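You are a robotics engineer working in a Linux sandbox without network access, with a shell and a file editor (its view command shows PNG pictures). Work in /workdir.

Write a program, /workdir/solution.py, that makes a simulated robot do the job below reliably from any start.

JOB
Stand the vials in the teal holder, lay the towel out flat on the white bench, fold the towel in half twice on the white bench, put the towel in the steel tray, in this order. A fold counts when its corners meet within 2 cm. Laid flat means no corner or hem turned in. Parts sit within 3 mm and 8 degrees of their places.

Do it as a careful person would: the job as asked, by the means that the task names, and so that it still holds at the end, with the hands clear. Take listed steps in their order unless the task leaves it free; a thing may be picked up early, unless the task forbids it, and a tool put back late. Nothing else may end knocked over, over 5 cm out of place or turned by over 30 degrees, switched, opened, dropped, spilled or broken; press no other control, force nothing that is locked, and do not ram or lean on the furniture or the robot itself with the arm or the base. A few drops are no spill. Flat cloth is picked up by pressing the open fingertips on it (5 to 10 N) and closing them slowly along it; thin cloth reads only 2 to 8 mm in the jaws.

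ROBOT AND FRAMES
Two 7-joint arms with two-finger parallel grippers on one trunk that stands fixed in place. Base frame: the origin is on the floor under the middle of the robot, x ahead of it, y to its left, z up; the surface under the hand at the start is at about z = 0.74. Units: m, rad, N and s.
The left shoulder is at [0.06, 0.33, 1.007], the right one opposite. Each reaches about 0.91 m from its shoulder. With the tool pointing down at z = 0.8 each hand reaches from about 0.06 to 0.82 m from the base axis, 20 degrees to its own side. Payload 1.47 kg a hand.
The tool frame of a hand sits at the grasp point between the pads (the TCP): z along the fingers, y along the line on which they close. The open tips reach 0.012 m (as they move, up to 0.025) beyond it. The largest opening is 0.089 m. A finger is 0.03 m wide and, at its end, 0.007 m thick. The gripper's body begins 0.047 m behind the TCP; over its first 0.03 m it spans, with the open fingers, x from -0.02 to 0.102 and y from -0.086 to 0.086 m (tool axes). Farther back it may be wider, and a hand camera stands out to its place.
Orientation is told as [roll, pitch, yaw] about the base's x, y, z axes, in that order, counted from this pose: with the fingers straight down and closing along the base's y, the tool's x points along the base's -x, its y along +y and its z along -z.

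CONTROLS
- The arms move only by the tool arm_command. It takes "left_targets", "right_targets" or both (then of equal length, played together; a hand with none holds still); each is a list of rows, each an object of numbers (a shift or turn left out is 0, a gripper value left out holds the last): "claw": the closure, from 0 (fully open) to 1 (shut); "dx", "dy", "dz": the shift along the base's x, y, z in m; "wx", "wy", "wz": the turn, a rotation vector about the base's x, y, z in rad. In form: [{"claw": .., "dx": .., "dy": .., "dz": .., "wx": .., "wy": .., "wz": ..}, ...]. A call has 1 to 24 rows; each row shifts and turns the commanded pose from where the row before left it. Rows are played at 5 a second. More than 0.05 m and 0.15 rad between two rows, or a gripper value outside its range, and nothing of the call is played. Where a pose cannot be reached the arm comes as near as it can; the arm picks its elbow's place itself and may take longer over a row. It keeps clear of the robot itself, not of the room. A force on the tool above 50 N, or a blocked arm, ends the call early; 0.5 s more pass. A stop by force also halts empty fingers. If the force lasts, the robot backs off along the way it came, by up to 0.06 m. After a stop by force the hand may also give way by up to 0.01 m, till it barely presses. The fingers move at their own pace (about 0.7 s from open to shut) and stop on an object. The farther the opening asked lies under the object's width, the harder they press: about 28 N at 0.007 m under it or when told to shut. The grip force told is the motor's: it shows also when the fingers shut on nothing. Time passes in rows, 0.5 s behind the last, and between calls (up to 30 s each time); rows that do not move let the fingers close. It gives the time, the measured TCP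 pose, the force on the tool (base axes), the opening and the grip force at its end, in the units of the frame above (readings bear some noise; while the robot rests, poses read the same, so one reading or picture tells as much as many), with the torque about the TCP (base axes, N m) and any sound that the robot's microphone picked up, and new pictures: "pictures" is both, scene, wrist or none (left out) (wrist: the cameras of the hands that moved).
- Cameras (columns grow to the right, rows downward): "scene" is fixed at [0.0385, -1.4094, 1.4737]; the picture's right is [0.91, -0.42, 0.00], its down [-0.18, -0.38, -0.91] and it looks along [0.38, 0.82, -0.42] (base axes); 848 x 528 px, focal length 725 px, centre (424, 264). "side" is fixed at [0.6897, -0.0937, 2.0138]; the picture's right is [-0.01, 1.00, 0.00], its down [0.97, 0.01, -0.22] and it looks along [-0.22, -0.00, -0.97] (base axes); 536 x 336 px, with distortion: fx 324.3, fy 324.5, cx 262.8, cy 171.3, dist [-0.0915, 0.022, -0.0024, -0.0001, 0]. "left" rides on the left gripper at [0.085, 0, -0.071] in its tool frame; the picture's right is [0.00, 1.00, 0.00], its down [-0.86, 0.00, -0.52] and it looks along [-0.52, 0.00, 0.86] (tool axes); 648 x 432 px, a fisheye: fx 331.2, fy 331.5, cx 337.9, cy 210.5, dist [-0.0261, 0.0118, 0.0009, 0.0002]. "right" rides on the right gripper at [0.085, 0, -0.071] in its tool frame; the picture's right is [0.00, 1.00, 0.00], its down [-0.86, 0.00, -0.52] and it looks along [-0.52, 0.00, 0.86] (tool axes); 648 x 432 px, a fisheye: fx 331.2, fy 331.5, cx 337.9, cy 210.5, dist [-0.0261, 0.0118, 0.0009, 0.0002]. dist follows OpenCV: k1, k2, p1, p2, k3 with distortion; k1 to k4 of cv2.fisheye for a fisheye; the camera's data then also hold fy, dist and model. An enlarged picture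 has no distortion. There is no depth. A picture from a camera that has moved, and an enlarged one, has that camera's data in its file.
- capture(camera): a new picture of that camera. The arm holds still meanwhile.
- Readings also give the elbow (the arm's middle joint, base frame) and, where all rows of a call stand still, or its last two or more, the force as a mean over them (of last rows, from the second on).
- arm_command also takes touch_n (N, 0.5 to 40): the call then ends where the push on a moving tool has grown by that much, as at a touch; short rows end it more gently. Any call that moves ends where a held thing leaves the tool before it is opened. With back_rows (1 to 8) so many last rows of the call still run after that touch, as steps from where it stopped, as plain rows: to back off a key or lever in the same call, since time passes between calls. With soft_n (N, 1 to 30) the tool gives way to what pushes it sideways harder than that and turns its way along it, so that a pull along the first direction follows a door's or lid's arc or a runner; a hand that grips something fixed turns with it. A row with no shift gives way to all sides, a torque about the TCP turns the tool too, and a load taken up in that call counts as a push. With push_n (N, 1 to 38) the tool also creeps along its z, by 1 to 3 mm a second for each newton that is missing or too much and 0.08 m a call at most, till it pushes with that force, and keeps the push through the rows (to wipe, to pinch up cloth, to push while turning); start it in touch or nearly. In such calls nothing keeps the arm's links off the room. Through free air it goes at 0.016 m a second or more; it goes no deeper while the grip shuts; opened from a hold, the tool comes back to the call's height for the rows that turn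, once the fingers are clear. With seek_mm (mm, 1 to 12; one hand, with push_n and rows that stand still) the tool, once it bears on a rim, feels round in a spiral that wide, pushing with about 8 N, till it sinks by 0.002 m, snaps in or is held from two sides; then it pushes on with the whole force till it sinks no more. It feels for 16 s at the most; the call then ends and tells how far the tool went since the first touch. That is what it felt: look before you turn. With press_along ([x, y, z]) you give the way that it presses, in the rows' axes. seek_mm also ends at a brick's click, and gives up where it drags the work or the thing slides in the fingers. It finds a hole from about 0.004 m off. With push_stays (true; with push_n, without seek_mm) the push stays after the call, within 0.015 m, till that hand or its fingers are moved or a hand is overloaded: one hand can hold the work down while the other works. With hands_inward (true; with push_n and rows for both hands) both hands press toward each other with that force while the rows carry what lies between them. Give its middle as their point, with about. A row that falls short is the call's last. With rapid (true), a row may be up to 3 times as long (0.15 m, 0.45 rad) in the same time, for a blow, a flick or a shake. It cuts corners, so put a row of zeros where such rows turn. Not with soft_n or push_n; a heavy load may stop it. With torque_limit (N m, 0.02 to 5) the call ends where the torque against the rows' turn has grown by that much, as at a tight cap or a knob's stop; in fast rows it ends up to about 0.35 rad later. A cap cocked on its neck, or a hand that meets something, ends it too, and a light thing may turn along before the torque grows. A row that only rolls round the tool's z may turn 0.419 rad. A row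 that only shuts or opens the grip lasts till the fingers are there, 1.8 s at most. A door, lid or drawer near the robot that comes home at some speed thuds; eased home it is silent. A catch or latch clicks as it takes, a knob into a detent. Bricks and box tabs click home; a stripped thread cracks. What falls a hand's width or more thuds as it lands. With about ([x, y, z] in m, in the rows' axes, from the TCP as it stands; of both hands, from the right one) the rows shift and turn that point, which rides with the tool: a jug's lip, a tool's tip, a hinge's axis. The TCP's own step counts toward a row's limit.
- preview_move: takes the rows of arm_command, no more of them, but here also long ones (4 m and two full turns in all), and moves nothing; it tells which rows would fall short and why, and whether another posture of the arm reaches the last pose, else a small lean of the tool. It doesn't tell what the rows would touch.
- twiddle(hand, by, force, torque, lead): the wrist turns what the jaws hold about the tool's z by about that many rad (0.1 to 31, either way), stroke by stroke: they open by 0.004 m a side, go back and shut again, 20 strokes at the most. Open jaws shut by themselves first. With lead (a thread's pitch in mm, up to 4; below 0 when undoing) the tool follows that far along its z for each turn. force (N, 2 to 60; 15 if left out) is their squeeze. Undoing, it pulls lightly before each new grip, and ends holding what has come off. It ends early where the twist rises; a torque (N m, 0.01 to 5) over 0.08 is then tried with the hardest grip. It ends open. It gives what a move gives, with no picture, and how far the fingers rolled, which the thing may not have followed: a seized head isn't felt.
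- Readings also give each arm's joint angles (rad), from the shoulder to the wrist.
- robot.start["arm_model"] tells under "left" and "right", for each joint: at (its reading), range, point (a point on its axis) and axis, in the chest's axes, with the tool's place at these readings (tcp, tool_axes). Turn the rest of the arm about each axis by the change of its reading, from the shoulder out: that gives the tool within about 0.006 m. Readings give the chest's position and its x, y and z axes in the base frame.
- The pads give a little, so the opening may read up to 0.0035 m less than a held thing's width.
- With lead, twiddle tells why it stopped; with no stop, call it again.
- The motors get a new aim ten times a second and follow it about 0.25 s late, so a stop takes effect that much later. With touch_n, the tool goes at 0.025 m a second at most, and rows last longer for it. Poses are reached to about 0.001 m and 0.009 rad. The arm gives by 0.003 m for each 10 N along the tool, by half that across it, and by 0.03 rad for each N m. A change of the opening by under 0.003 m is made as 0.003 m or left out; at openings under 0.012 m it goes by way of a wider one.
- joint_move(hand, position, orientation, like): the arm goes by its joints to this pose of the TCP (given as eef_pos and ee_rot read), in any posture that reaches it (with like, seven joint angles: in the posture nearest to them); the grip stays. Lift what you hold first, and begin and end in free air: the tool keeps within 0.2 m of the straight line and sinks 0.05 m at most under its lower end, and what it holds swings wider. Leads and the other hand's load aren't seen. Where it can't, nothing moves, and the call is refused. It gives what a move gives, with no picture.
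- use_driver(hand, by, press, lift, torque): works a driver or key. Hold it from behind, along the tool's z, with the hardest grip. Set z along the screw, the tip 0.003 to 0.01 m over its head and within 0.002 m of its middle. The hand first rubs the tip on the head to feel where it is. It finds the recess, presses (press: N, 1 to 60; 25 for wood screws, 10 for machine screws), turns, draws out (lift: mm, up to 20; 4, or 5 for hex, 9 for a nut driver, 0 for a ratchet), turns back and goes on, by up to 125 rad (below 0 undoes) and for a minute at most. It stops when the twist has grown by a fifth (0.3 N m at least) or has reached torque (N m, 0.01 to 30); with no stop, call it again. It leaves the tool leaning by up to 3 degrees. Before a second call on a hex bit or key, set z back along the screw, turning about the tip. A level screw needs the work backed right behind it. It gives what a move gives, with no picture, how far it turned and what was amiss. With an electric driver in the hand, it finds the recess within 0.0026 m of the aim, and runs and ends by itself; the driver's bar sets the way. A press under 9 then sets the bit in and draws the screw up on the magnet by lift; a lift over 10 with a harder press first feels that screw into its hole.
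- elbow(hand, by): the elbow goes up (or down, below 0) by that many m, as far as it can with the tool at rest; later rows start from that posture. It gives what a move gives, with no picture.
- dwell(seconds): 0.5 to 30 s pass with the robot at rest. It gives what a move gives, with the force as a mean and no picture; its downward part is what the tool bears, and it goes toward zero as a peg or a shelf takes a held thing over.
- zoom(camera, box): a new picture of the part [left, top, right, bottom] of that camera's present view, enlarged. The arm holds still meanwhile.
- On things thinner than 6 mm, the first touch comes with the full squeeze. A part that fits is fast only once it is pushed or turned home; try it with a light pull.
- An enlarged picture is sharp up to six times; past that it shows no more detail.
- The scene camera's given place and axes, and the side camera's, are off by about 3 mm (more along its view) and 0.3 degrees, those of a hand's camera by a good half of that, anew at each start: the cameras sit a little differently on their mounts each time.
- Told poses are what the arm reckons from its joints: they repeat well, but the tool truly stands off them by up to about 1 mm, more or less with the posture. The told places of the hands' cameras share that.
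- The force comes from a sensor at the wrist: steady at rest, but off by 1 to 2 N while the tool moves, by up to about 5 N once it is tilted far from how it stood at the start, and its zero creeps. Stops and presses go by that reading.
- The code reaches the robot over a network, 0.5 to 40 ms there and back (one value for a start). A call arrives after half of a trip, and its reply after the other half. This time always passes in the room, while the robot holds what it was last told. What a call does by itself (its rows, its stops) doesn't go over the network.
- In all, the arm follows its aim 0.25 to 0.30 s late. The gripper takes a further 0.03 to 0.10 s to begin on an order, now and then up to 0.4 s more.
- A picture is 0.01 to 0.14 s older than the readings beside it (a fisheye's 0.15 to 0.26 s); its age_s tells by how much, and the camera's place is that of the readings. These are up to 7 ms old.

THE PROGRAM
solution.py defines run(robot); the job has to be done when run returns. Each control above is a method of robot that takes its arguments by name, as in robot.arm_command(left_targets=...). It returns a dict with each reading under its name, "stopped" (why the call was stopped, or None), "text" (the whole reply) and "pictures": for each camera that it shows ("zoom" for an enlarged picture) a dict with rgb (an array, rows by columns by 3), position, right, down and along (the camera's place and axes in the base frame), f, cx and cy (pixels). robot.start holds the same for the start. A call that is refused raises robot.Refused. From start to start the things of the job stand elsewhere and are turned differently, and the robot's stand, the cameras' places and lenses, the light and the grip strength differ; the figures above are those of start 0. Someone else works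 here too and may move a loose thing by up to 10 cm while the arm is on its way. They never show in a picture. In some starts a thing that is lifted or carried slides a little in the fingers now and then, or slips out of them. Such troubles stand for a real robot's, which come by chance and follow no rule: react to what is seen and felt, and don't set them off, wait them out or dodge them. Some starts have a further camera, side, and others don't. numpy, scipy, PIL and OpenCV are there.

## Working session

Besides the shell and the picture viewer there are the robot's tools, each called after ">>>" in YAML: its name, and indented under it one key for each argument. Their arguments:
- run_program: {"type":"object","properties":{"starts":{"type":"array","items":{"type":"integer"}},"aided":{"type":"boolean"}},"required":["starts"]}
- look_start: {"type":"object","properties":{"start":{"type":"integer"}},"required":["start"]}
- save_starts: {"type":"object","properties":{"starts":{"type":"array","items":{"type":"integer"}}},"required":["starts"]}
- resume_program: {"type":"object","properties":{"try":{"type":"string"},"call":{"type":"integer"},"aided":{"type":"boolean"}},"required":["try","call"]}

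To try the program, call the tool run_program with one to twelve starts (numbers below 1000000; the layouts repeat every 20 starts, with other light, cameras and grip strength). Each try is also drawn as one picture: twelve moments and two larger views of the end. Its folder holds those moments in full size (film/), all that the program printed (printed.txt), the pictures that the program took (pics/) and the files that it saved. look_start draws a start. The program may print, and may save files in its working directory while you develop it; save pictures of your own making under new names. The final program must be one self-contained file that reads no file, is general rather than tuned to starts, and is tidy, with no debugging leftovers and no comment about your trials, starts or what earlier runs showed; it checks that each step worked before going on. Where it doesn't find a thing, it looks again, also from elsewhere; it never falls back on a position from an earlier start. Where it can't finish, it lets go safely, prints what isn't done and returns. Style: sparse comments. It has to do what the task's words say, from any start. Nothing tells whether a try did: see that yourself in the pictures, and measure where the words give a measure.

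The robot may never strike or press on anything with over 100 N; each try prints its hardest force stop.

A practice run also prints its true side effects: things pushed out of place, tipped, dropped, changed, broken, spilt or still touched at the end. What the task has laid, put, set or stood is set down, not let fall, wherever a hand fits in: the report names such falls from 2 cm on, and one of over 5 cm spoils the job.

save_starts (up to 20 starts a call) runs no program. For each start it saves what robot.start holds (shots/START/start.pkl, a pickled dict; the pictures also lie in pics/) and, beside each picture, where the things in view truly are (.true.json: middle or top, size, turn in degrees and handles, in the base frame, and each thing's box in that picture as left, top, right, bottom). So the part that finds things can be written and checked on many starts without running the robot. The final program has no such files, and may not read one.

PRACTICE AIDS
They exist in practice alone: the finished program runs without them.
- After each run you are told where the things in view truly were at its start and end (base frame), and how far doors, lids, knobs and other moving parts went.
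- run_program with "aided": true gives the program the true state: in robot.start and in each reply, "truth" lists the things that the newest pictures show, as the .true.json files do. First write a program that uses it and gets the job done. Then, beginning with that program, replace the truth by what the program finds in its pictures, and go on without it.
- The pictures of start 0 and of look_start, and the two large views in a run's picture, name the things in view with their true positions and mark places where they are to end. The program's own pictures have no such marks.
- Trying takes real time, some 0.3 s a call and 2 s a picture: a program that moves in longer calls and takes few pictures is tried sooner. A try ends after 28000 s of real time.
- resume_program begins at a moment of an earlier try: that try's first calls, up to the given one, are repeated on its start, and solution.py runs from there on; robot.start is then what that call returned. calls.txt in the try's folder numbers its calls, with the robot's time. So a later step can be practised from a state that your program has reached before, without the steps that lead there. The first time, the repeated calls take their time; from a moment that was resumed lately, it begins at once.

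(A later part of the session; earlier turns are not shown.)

View /workdir/view/s.png

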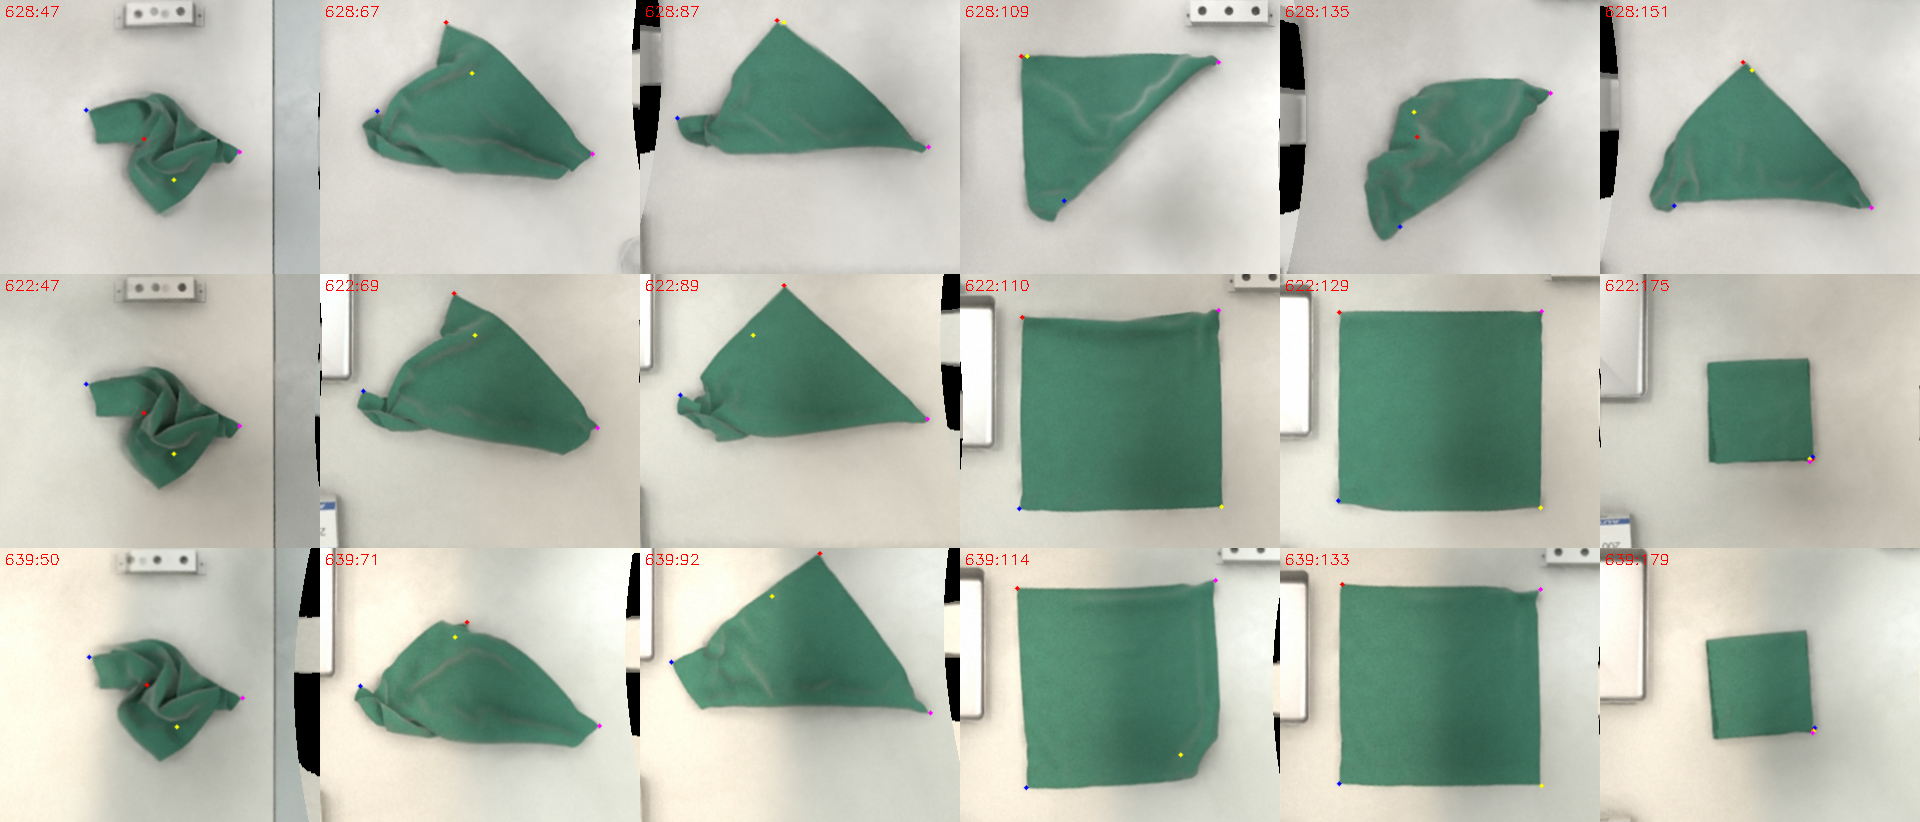

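```bash
cd /workdir && wc -l src/*.py && cat src/f_towel.py
```

```text
  299 src/a_core.py
   93 src/b_view.py
  240 src/c_find.py
  250 src/e_job.py
  621 src/f_towel.py
   16 src/z_run.py
 1519 total


# width: the jaws' opening; bite: from the edge that they close across to the inner finger; tilt: lowers the outer
# finger to the bench; inset: from the outline to the middle of the fingers; retry: what another try, if any, adds
# to that; press: the force on the bench; firm: the least that a good hold reads in the jaws
Pinch = namedtuple("Pinch", "width bite tilt inset retry press firm")
TIP = Pinch(0.04, 0.0, 0.0, 0.016, 0.005, 6.5, 0.0014)
TUFT = Pinch(0.04, 0.0, 0.0, 0.044, -0.01, 6.5, 0.0014)
HEM = Pinch(0.036, 0.032, 0.02, 0.016, 0.005, 8.0, 0.0014)
RIDGE = Pinch(0.04, 0.0, 0.0, 0.013, 0.0, 8.0, 0.00215)
CREASE = Pinch(0.04, 0.021, 0.09, 0.016, 0.0, 7.0, 0.0014)
SCOOP_TILT = 0.8
CREASE_TILT = 0.7
OVER_THE_RIM = ((0.02, 0.03), (0.11, 0.03), (0.145, 0.015), (0.168, -0.016), (0.176, -0.024))
Grip = namedtuple("Grip", "point out outer pinch")
Grip.__doc__ = "The jaws close along out, near a point of the outline that faces outer."


def between_fingers(grip):
    pinch = grip.pinch
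    return grip.point - pinch.inset * grip.outer + (pinch.width / 2 - pinch.bite if pinch.bite else 0) * grip.out


def next_try(grip):
    return grip._replace(point=grip.point - grip.pinch.retry * (grip.outer + bool(grip.pinch.bite) * grip.out))


def line_grips(ends, out, pinch):
    """Grips for the two ends of a line, given by hand."""
    axis = unit(ends["left"] - ends["right"])
    out = across(axis) * np.sign(across(axis) @ out)
    return {hand: Grip(ends[hand], out, SIDE[hand] * axis, pinch) for hand in HANDS}


def corner_grip(corner, pinch):
    return Grip(corner.p, across(corner.out), corner.out, pinch)


def tow_path(start, way, end, last_way, length=0.1):
    """Where to lead a thing that trails along a way, so that it turns like a cart; yields points and ways."""
    knots = np.array([start + length * way, start, end + 2 * length * last_way, end + length * last_way])
    for share in np.linspace(0.1, 1, 10):
        chord = knots
        while len(chord) > 2:
            chord = chord[:-1] + share * np.diff(chord, axis=0)
        way = unit(chord[0] - chord[1])
        yield chord[0] + share * (chord[1] - chord[0]) - length * way, way


def by_hand(pair, key=lambda p: p[1]):
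    return dict(zip(HANDS, sorted(pair, key=key, reverse=True)))


class Scoop(namedtuple("Scoop", "corner way splay camera depth opening")):
    """The left hand's approach to an edge that runs to the right from a corner; the cloth lies along the way."""

    def pose(self, inset, forward, height=0.002, width=None):
        point = at(self.corner - inset * across(self.way) + forward * self.way, BENCH_Z + height)
        pointing = turned(self.way, -self.splay)
        yaw = yaw_for("left", self.corner, self.camera * across(pointing))
        return lower_tip_at(point, yaw, SCOOP_TILT * pointing, self.opening if width is None else width)


class Hold:
    """Poses for two hands that hold the towel between them and turn it till they stand on an axis."""

    def __init__(self, arms, axis):
        left, right = (arms.tips(hand)[:2] for hand in HANDS)
        self.middle, self.apart, self.heading = (left + right) / 2, norm(left - right), heading(left - right)
        self.turn = wrap(heading(axis) - self.heading)
        self.yaws = {hand: arms.aim[hand].yaw for hand in HANDS}

    def poses(self, xy, z, share=1.0, lean=UPRIGHT):
        poses = {}
        for hand in HANDS:
            point = at(xy + SIDE[hand] * self.apart / 2 * along(self.heading + share * self.turn), z)
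            yaw = within_wrist(hand, point, self.yaws[hand] + share * self.turn)
            poses[hand] = tips_at(point, yaw, lean_to_reach(hand, point, lean))
        return poses

    def trailing(self, tail, way):
        """Lays half a towel's length down along a way from tail on; every layer is dragged all the while."""
        top = HANGING + 0.012
        knots = ((-0.035, top), (-0.028, HANGING), (0.015, HANGING - 0.012), (0.07, HANGING - 0.042),
                 (0.13, 0.06), (HANGING - 0.012, 0.016), (HANGING, 0.009))
        return [self.poses(tail + shift * way, BENCH_Z + height, lean=0.45 * (height / top - 1) * way) for shift, height in knots]


class Fingers:
    """Pinches cloth up and lets it go."""

    def __init__(self, arms):
        self.arms = arms

    def holding(self):
        return [hand for hand in HANDS if 0.0009 < self.arms.width(hand) < 0.0125]

    def choose_yaws(self, grips, axis):
        """Yaws that keep the cameras out of the other hand's way and the wrists in range, also once on the axis."""
        points = np.array([grip.point for grip in grips.values()])
        turn = wrap(heading(axis) - heading(points[0] - points[1])) if len(points) == 2 else 0.0

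        def cost(yaws):
            total, bodies = 0.0, []
            for (hand, grip), yaw in zip(grips.items(), yaws):
                later = points.mean(0) + turned(grip.point - points.mean(0), turn)
                total += abs(yaw - self.arms.aim[hand].yaw) + 20 * (abs(wrist_turn(hand, grip.point, yaw) - np.pi) > 2.8)
                total += 10 * (abs(wrist_turn(hand, later, yaw + turn) - np.pi) > 2.6)
                total += 5 * (grip.pinch == TUFT and along(yaw) @ grip.outer < 0)
                bodies.append(between_fingers(grip) - np.linspace(0, 0.06, 4)[:, None] * along(yaw))
            if len(bodies) == 2:
                total += 1000 * max(0.0, 0.115 - np.linalg.norm(bodies[0][:, None] - bodies[1], axis=2).min())
            return total

        options = [[yaw_for(hand, grip.point, s * grip.outer) for s in (1, -1)] for hand, grip in grips.items()]
        return dict(zip(grips, min(itertools.product(*options), key=cost)))

    @staticmethod
    def over(hand, grip, yaw, height):
        point = between_fingers(grip)
        outward = grip.outer * np.sign(grip.outer @ along(azimuth(hand, point)))
        for angle in np.arange(0.0, 0.4, 0.02):
            lean = angle * outward - grip.pinch.tilt * grip.out
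            if stretch(hand, tips_at(at(point, BENCH_Z), yaw, lean)) < STRETCH_LIMIT:
                break
        return tips_over(point, height, yaw, lean, grip.pinch.width)

    def refined(self, hand, grip):
        view = self.arms.look(hand)
        if grip.pinch in (TIP, TUFT):
            point = find_tip(view, grip.point, grip.outer)
        elif grip.pinch == HEM:
            point = find_corner(view, grip.point, grip.out, grip.outer, 0.012)
        elif grip.pinch == CREASE:
            point = find_corner(view, grip.point, grip.out, grip.outer)
        else:
            point = find_middle(view, grip.point, grip.outer)
        print('take', hand, grip.point, point, round(self.arms.aim[hand].yaw, 2), self.arms.aim[hand].lean)
        return None if point is None else grip._replace(point=point)

    def close(self, grips):
        """Presses the open fingertips on the cloth and closes them slowly along it."""
        arms = self.arms
        for _ in range(4):
            excess = {hand: arms.force(hand)[2] - grip.pinch.press for hand, grip in grips.items()}
            if max(map(abs, excess.values())) < 1.5:
                break
            arms.go({hand: arms.shifted(hand, excess[hand] * 0.0005 * UP) for hand in grips})
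        for hand, grip in grips.items():
            if grip.pinch == CREASE:  # drawing the top layer back rolls the crease up off the bench
                arms.go({hand: arms.shifted(hand, at(-0.008 * grip.out, 0.0))}, step=0.003)
        for share in (0.62, 0.32, 0.0, 0.0):
            if arms.go({hand: arms.shifted(hand, width=share * grip.pinch.width) for hand, grip in grips.items()}) and not share:
                break

    def floor(self, hand):
        """Where the hand would be with its fingertips on the bench."""
        return at(self.arms.aim[hand].p, BENCH_Z + (self.arms.position(hand) - self.arms.tips(hand))[2])

    def lift(self, hands, height):
        self.arms.sync(hands)
        self.arms.go({hand: self.arms.aim[hand]._replace(p=self.floor(hand) + height * UP) for hand in hands}, step=0.01)

    def take(self, grips, axis=LEFTWARD):
        """Pinches the towel after a close look and lifts it a little; a hand with a poor hold tries again."""
        arms, hands = self.arms, list(grips)
        yaws = self.choose_yaws(grips, axis)

        def descend(*heights):
            return arms.go({hand: [self.over(hand, grip, yaws[hand], h) for h in heights] for hand, grip in grips.items()})

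        arms.roll(yaws)
        if not descend(0.14, 0.085, 0.085):
            return False
        grips = {hand: self.refined(hand, grip) for hand, grip in grips.items()}
        arms.sync(hands)
        if not all(grips.values()) or not descend(0.05, 0.02, 0.009, 0.004, -0.0007):
            return False
        for _ in range(3):
            self.close(grips)
            self.lift(hands, 0.035)
            peek(self, 'lifted'); print('widths', [arms.width(h) for h in hands])
            grips = {hand: next_try(grip) for hand, grip in grips.items() if arms.width(hand) < grip.pinch.firm}
            if self.holding() == hands and not grips:
                return True
            self.lift(hands, 0.008)
            if not any(grip.pinch.retry for grip in grips.values()) or not descend(0.008, 0.008, 0.004, -0.0007):
                break
        self.let_go(hands, 0.03)
        return False

    def draw_taut(self, hold, xy, z, apart):
        hold.apart = max(hold.apart, apart)
        self.arms.go(hold.poses(xy, z), step=0.003, touch_n=2.5)
        hold.apart = norm(self.arms.tips("left") - self.arms.tips("right")) - 0.001
        print('apart', hold.apart, self.arms.force('left'), self.arms.force('right'), self.arms.width('left'), self.arms.width('right'))
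        peek(self, 'hang')
        return len(self.holding()) == 2

    def carry(self, steps, step):
        """Plays poses, given by hand; tells whether these hands still hold the towel at the last of them."""
        arms, hands = self.arms, list(steps[0])
        for _ in range(3):
            if arms.go({hand: [poses[hand] for poses in steps] for hand in hands}, step) or self.holding() != hands:
                break
            offsets = [norm(poses[hands[0]].p - arms.position(hands[0])) for poses in steps]
            steps = steps[min(np.argmin(offsets) + 1, len(steps) - 1):]
        return self.holding() == hands and all(norm(steps[-1][hand].p - arms.position(hand)) < 0.015 for hand in hands)

    def scoop(self, scoop, held, raised, beside, least):
        """While the right hand raises an edge, a left finger slides under it and on to the corner; there the jaws shut."""
        arms, under, depth, (low, high) = self.arms, scoop.pose, scoop.depth, raised
        entry, end = (scoop.corner - held) @ across(scoop.way) - beside, 0.018
        for _ in range(3):
            if "right" not in self.holding():
                break
            arms.go({"right": [low, high]}, step=0.01)
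            arms.go({"left": [under(entry - 0.044, -0.06, 0.05), under(entry, -0.05, 0.03)] + 2 * [under(entry, -0.01, 0.006)]})
            arms.sync(["left"])
            peek(self, 'entry')
            if (arms.go({"left": [under(entry, 0.01), under(entry, depth + 0.013), under(entry - 0.034, depth + 0.01)]}, step=0.006)
                    and arms.go({"left": under((entry + end) / 2 - 0.012, depth + 0.005), "right": low}, step=0.005)
                    and arms.go({"left": under(end, depth)}, step=0.005, touch_n=8.0)):
                peek(self, 'scooped')
                widths = *np.arange(scoop.opening - 0.008, 0.01, -0.01), 0.0, 0.0
                arms.go({"left": [under(end, depth, width=width) for width in widths]})
                print('widths', [arms.width(h) for h in HANDS])
                if len(self.holding()) == 2 and least < arms.width("left") < 0.008:
                    return True
            arms.go({"left": [arms.shifted("left", 0.006 * UP, 0.02), arms.shifted("left", at(-0.06 * scoop.way, 0.016))]}, step=0.01)
        return False

    def take_strip(self, corner, way):
        """Both layers of the open corner for the left hand; the right hand's jaws are still round the crease."""
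        arms, left = self.arms, across(way)
        arms.go({"right": arms.shifted("right", width=0.0)})
        held, yaw = arms.tips("right")[:2], arms.aim["right"].yaw
        raised = [tips_at(at(held + forward * way, BENCH_Z + height), yaw + swing, tilt * turned(left, swing))
                  for forward, height, tilt, swing in ((0.005, 0.03, CREASE_TILT, 0.0), (0.014, 0.056, 1.05, 0.25))]
        scoop = Scoop(corner, way, splay=0.0, camera=-1, depth=0.018, opening=0.08)
        ready = scoop.pose(0.018, -0.03, 0.12)
        arms.go({"left": arms.aim["left"]._replace(p=ready.p + at(0.1 * way + 0.05 * left, 0.1))})
        arms.roll({"left": ready.yaw})
        return arms.go({"left": ready}) and self.scoop(scoop, held, raised, 0.021, 0.88 * min(arms.width("right"), 0.0024))

    def take_pack(self, corner, way):
        """All layers of the crease's open end for the left hand; the right hand holds its closed end."""
        arms, left = self.arms, across(way)
        held, yaw = arms.tips("right")[:2], arms.aim["right"].yaw
        raised = [tips_at(at(held + forward * way + 0.004 * left, BENCH_Z + height), yaw, 0.25 * way + tilt * left)
                  for forward, height, tilt in ((0.004, 0.025, 0.12), (0.01, 0.045, 0.2))]
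        arms.go({"right": raised}, step=0.01)
        peek(self, 'raised')
        seen = find_corner(arms.look("left"), corner, -way, left)
        print('pack corner', corner, seen)
        if seen is None:
            return False
        scoop = Scoop(seen, way, splay=0.5, camera=1, depth=0.036, opening=0.07)
        ready = scoop.pose(-0.04, 0.08, 0.075)
        arms.swing("left", ready, (0.5, 2.4, -0.6))
        return arms.go({"left": [ready, scoop.pose(0.0, -0.04, 0.045)]}) and self.scoop(scoop, held, raised, 0.064, 0.0035)

    def hand_over(self):
        """Both hands stand the stiff crease up; the right one slides to its middle and takes it alone."""
        arms, held = self.arms, self.arms.tips("right")[:2]
        left = unit((arms.tips("left") - 0.017 * arms.axes("left")[:, 2])[:2] - held)
        way, apart = -across(left), (arms.tips("left")[:2] - held) @ left

        def on_crease(hand, shift, height, tilt, width=None):
            point = at(held + 0.025 * way + shift * left, BENCH_Z + height)
            return tips_at(point, yaw_for(hand, point, SIDE[hand] * left), 0.1 * way + tilt * left)._replace(width=width)

        if not self.carry([{"left": on_crease("left", apart - 0.002, 0.05, -0.35), "right": on_crease("right", 0.0, 0.063, 0.1)}], 0.01):
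            return False
        for height in (0.05, 0.04):
            arms.go({"right": arms.shifted("right", width=0.05)})
            arms.go({"right": [on_crease("right", apart - 0.07, height, 0.1, width) for width in (0.05, 0.05, 0.03, 0.015, 0.0, 0.0)]}, step=0.01)
< truncated lines 286-341 >
..., z * UP) for z in (0.0, 0.008, 0.02, 0.11)]
                 for hand in hands})


class Towel:
    """Spreads the towel, folds it twice and lays it in the tray; begins anew if a step spoils it."""

    def __init__(self, arms, bench):
        self.arms, self.bench, self.fingers = arms, bench, Fingers(arms)
        self.cloth = find_towel(bench.views)
        self.shunned = []
        self.held_hem = -AHEAD
        self.strip = None
        self.to_do = list(TOWEL_STEPS)

    def run(self):
        self.look()
        for attempt in range(4):
            self.to_do = list(TOWEL_STEPS)
            if attempt and self.cloth.share < 0.6:
                self.shake_out()
            for step in (self.spread, self.fold_once, self.fold_again, self.stow):
                print('==', step.__name__)
                if not step():
                    break
                self.to_do.pop(0)
            else:
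                return
            if ONCE: break
        raise Failed("the towel did not come to lie as it should")

    def give_up(self):
        self.put_down()

    @staticmethod
    def viewpoint(hand, xy):
        offset = xy - shoulder(hand)[:2]
        p = at(shoulder(hand)[:2] + min(norm(offset), 0.56) * unit(offset), LOOK_Z)
        return Pose(p, yaw_for(hand, p, SIDE[hand] * LEFTWARD), UPRIGHT, 0.016)

    def look(self, near=None, z=CLOTH_Z):
        if near is None:
            near = self.cloth.box.centre if self.cloth else np.array([0.5, 0.0])
        for shift in (0.0, 0.0, 0.25, -0.25):
            middle = np.array([max(near[0], 0.36), np.clip(near[1] + shift, -0.3, 0.3)])
            self.arms.park({hand: self.viewpoint(hand, middle + 0.15 * SIDE[hand] * LEFTWARD) for hand in HANDS})
            views = [self.arms.look(hand) for hand in HANDS]
            self.bench.note_holder(views)
            self.bench.clutter = find_clutter(self.bench.views + views)
            self.cloth = find_towel(views, z)
            if (c := self.cloth): print('cloth share %.3f whole %d ragged %.3f' % (c.share, c.whole, c.ragged), 'sides', c.sides.round(3), 'missing', c.missing.round(3), 'quad', c.quad.round(3).tolist())
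            note(self)
            if self.cloth and self.cloth.whole:
                return
            if self.cloth:
                near = self.cloth.box.centre
        if not self.cloth:
            raise Failed("the towel is nowhere to be seen")

    def free_spot(self):
        return self.bench.free_spot(TOWEL / 2 + 0.04, [0.5, 0.0])

    def free_corners(self):
        """The outline's corners that fingers can get down to."""
        return [c for c in self.cloth.corners() if all(abs(box.gap(c.p - 0.02 * c.out)) > 0.03 for box in self.bench.furniture())]

    def spread(self):
        vain = 0
        for _ in range(CYCLES):
            share, corners = self.cloth.share, self.choose_corners()
            if corners and vain < 2:
                self.hang_and_lay(corners)
                vain = vain + 1 if self.cloth.share < min(share + 0.1, 0.8) else 0
            else:
                self.shake_out()
                vain = 0
            if self.lies_flat(0.95, 0.006) or share > 0.9 and self.lies_flat(0.94, 0.012):
                return True
        return False

    def lies_flat(self, share, flaw):
        return self.cloth.misfit(TOWEL, TOWEL) < 0.025 and self.cloth.flaw < flaw and self.cloth.share > share

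    def is_hem(self, a, b):
        v = Box(a.p, unit(b.p - a.p), None).local(self.cloth.outline)[:, 1]
        return 0.7 < norm(a.p - b.p) / TOWEL < 1.05 and min(v.max(), -v.min()) < 0.025

    def choose_corners(self):
        """Two points of the outline that are likely to be corners of the towel, best the ends of one hem."""
        def merit(pair):
            a, b = pair.values()
            blunt = sum(max(0.0, c.angle - 1.7) for c in (a, b))
            shunned = sum(nearest(self.shunned, c.p, 0.05) is not None for c in (a, b))
            far = sum(max(0.0, norm(c.p - shoulder(hand)[:2]) - 0.71) for hand, c in pair.items())
            slant, abreast = unit(a.p - b.p)
            return (self.is_hem(a, b) * (1.6 + 0.6 * slant) + 6 * min(norm(a.p - b.p), 0.34) + abreast
                    - 2 * blunt - 0.3 * shunned - 15 * far)

        print('corners', [(c.p.round(3).tolist(), round(c.angle, 2)) for c in self.cloth.corners()])
        pairs = [by_hand(pair, lambda c: c.p[1]) for pair in itertools.combinations(self.free_corners(), 2)
                 if norm(pair[0].p - pair[1].p) > 0.2]
        return max(pairs, key=merit, default=None)

    def hang_and_lay(self, corners):
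        """Hangs the towel between the hands and trails it out on the bench."""
        spot, ends, hem = self.free_spot(), {hand: c.p for hand, c in corners.items()}, self.is_hem(*corners.values())
        print('spot', spot, 'pair', ends, hem); print('NOTE', 'hem' if hem else 'diag')
        inward = self.cloth.outline.mean(0) - ends["left"]
        if hem:
            grips = {hand: grip if 1.2 < corners[hand].angle < 2.05 else corner_grip(corners[hand], TIP)
                     for hand, grip in line_grips(ends, -inward, HEM).items()}
        else:
            # a pinch at the very tip curls it, which only suits the corner that is taken again
            grips = {"left": corner_grip(corners["left"], TIP), "right": corner_grip(corners["right"], TUFT)}
        self.shunned = list(ends.values())
        if not self.fingers.take(grips):
            return self.look()
        way = AHEAD * np.sign(inward @ across(ends["left"] - ends["right"])) if hem else AHEAD
        if self.trail_out(spot, way, hem):
            self.shunned = [self.arms.tips(hand)[:2] for hand in HANDS]
            self.held_hem = (self.held_hem + way) / 2 if self.cloth.share > 0.85 else way
            self.fingers.let_go(HANDS, 0.045)
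        self.put_down()
        self.look(spot)

    def trail_out(self, spot, way, hem):
        """A hem hangs slack and is straightened only when it is down; drawn taut in the air, it keeps a crease."""
        fingers, hold = self.fingers, Hold(self.arms, LEFTWARD)
        span, top, high = (TOWEL - 0.044 if hem else 0.39), BENCH_Z + TOWEL + 0.005, spot - 0.05 * AHEAD
        if hem:
            hold.apart = min(hold.apart, span)
        up = [hold.poses(hold.middle, BENCH_Z + 0.06, 0.0), hold.poses((hold.middle + spot) / 2, BENCH_Z + 0.24, 0.5),
              hold.poses(high, top)]
        if not (fingers.carry(up, 0.035) and fingers.draw_taut(hold, high, top, span)):
            return False
        start = spot - (TOWEL / 2 + 0.03) * way
        end = spot + (TOWEL / 2 - 0.02) * way if hold.apart < TOWEL else self.room_for(spot + 0.13 * way, hold.apart)
        landing = ((0.8, 0.06), (1.0, 0.024), (1.0, 0.012)) if hem else ((0.8, 0.05), (0.93, 0.018), (1.0, 0.006))
        down = [hold.poses(start + t * (end - start), BENCH_Z + height) for t, height in ((0.0, top - BENCH_Z), (0.4, 0.2), *landing)]
        return fingers.carry(down, 0.03) and (not hem or fingers.draw_taut(hold, end, BENCH_Z + 0.012, TOWEL - 0.028))

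    def room_for(self, middle, apart):
        """Shifts a place for both hands sideways till each has room."""
        room = self.bench.clearance()
        shifts = np.linspace(-0.1, 0.1, 21)[:, None] * LEFTWARD
        gaps = np.minimum(*(on_plan(room, middle + shifts + s * apart / 2 * LEFTWARD) for s in (1, -1)))
        return middle + shifts[np.argmax(np.minimum(gaps, 0.08) - 0.1 * abs(shifts[:, 1]))]

    def shake_out(self):
        """Lifts the towel by a tuft of its top layer, so that it falls open and shows other corners."""
        def cost(choice):
            hand, corner = choice
            return abs(corner.angle - np.pi / 2) + 3 * abs(norm(corner.p - shoulder(hand)[:2]) - 0.58)

        print('NOTE shake')
        choices = [(hand_for([c.p]), c) for c in self.free_corners()]
        if not choices:
            raise Failed("the towel offers no hold")
        hand, corner = min(choices, key=cost)
        self.bench.stand_aside(OTHER[hand])
        self.fingers.take({hand: corner_grip(corner, TUFT)})
        self.put_down()
        self.look()

    def put_down(self):
        """If a hand still holds the towel, trails it across the free spot and lets go."""
        arms, spot = self.arms, self.free_spot()
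        if not self.fingers.holding():
            return
        hand = self.fingers.holding()[-1]
        arms.go({OTHER[hand]: arms.shifted(OTHER[hand], width=0.04)})
        self.bench.stand_aside(OTHER[hand])
        way, first = unit([1.0, SIDE[hand]]), arms.tips(hand)
        points = [at(first + 0.3 * (at(spot, 0) - first), BENCH_Z + 0.4)]
        points += [at(spot + shift * way, BENCH_Z + height) for shift, height in ((-0.05, 0.52), (-0.2, 0.48), (0.16, 0.06), (0.21, 0.012))]
        for point in points:
            arms.go({hand: tips_at(point, within_wrist(hand, point, arms.aim[hand].yaw), lean_to_reach(hand, point))}, 0.035)
        self.cloth, self.shunned = None, [arms.tips(hand)[:2]]
        self.fingers.let_go([hand], 0.045)

    def pinch_up(self, size, grips, axis=LEFTWARD):
        """Takes the towel by these grips while it is a rectangle of about that size."""
        for _ in range(4):
            if self.cloth.misfit(*size) > 0.035:
                break
            if self.fingers.take(grips(), axis):
                return True
            self.look()
        return False

    def strip_place(self):
        """Where the towel, folded once, leaves room for the hands, and a heading that the left wrist can point along."""
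        room = np.minimum(*(on_plan(self.bench.clearance(), PLAN + s * TOWEL / 4 * AHEAD) for s in (1, -1))) - TOWEL / 4
        elbow_room = self.bench.tray.gap(PLAN - [TOWEL / 2 - 0.03, TOWEL / 4])
        score = 4 * np.minimum(room, 0.025) + 2 * np.minimum(elbow_room, 0.11) - np.linalg.norm(PLAN - [0.49, 0.01], axis=2)
        middle = PLAN.reshape(-1, 2)[score.argmax()]
        return middle, along(np.clip(azimuth("left", middle + [-TOWEL / 2, TOWEL / 4]) + 0.65, 0.0, 0.5))

    def fold_once(self):
        """Lifts the towel by its middle line, so that the halves hang together, and trails it out lengthwise.
        The hem that was held keeps a curl and would tuck under if it led; turned this way, it trails."""
        def middle(a, b):
            a, b = self.cloth.end(a, unit(a - b)), self.cloth.end(b, unit(b - a))
            return (a + b) / 2 + (TOWEL + 0.003 - norm(a - b)) / 2 * self.held_hem

        def grips():
            return line_grips({hand: middle(*self.cloth.edge(SIDE[hand] * LEFTWARD)) for hand in HANDS}, AHEAD, RIDGE)

        arms, fingers = self.arms, self.fingers
        spot, way = self.strip_place()
        print('strip place', spot, way)
        if not self.pinch_up((TOWEL, TOWEL), grips, way):
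            return False
        hold, top, left = Hold(arms, way), BENCH_Z + HANGING + 0.03, across(way)
        up = [hold.poses(hold.middle + t * (spot - hold.middle), top, t) for t in np.linspace(0, 1, 7)]
        if (fingers.carry(up, 0.02) and fingers.draw_taut(hold, spot, top, TOWEL - 2 * RIDGE.inset)
                and fingers.carry(hold.trailing(spot + TOWEL / 4 * left, -left), 0.015)):
            arms.go({"right": arms.shifted("right", width=0.014)})
            fingers.let_go(["left"], 0.018)
            arms.park({"left": self.viewpoint("left", spot + 0.1 * LEFTWARD)})
            self.strip = find_strip(arms.look("left"), spot, way)
            note(self)
            if self.strip:
                return True
            fingers.let_go(["right"], 0.018)
        self.put_down()
        self.look(spot)
        return False

    def fold_again(self):
        strip = self.strip
        way = unit(strip.far - strip.near)
        if self.fingers.take_strip(strip.near, way):
            self.fingers.turn_over(strip)
        self.put_down()
        self.look(strip.far - TOWEL / 4 * (way + across(way)))
        peek(self, 'lying')
        return self.cloth.misfit(TOWEL / 2, TOWEL / 2) < FOLD_SLACK

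    def pick_up_pack(self):
        """Ends with the middle of the last crease in the right hand."""
        def grips():
            return line_grips(by_hand(self.cloth.edge(-AHEAD)), -AHEAD, CREASE)

        arms, fingers = self.arms, self.fingers
        for _ in range(3):
            if not self.pinch_up((TOWEL / 2, TOWEL / 2), lambda: {"right": grips()["right"]}):
                break
            corner, way = grips()["left"].point, -grips()["left"].out
            if fingers.take_pack(corner, way) and fingers.hand_over():
                return True
            if fingers.holding():
                back = {hand: at(((corner - arms.tips(hand)[:2]) @ way + 0.01) * way, 0.012) for hand in fingers.holding()}
                arms.go({hand: arms.aim[hand]._replace(p=fingers.floor(hand) + by) for hand, by in back.items()}, step=0.01)
            fingers.let_go(HANDS, 0.03)
            self.look()
        return False

    def sight_rim(self):
        """Where the hand is to cross the tray's left rim, and the way out of the tray there."""
        self.bench.note_holder([self.arms.look("left")])
        tray = self.bench.tray
        out = across(along(wrap(heading(tray.axis), np.pi / 2)))
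        print('tray seen', tray.centre, out)
        return tray.centre + TRAY_HALF * out - 0.016 * across(out), out

    def stow(self):
        """Tows the towel along the bench and over the tray's rim; if it hung free, its sides would flute and pleat."""
        def held(xy, z, way, tilt=0.3):
            lean = lean_to_reach("right", at(xy, z), tilt * way + 0.1 * across(way))
            return {"right": tips_at(at(xy, z), yaw_for("right", xy, -across(way)), lean)}

        arms, bench, fingers = self.arms, self.bench, self.fingers
        if not self.pick_up_pack():
            return False
        arms.park({"left": self.viewpoint("left", bench.tray.centre + [-0.05, 0.55])})
        (rim, out), (inside, clear) = self.sight_rim(), OVER_THE_RIM[0]
        path = tow_path(arms.tips("right")[:2], -across(along(arms.aim["right"].yaw)), rim - inside * out, out)
        if fingers.carry([held(xy, TRAY_RIM_Z + clear * min(1.0, 0.2 * (i + 1)), way, 0.12 + 0.02 * i)
                          for i, (xy, way) in enumerate(path)], 0.015):
            peek(self, 'hang')
            arms.go({"left": self.viewpoint("left", bench.tray.centre + [-0.1, 0.38])})
            rim, out = self.sight_rim()
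            if fingers.carry([held(rim - inside * out, TRAY_RIM_Z + height, out) for inside, height in OVER_THE_RIM], 0.012):
                fingers.let_go(["right"], 0.03)
        self.put_down()
        self.look(bench.tray.centre, TRAY_FLOOR_Z + 0.004)
        peek(self, 'lying')
        return self.cloth.misfit(TOWEL / 2, TOWEL / 2) < FOLD_SLACK and bench.tray.gap(self.cloth.quad).max() < 0
```

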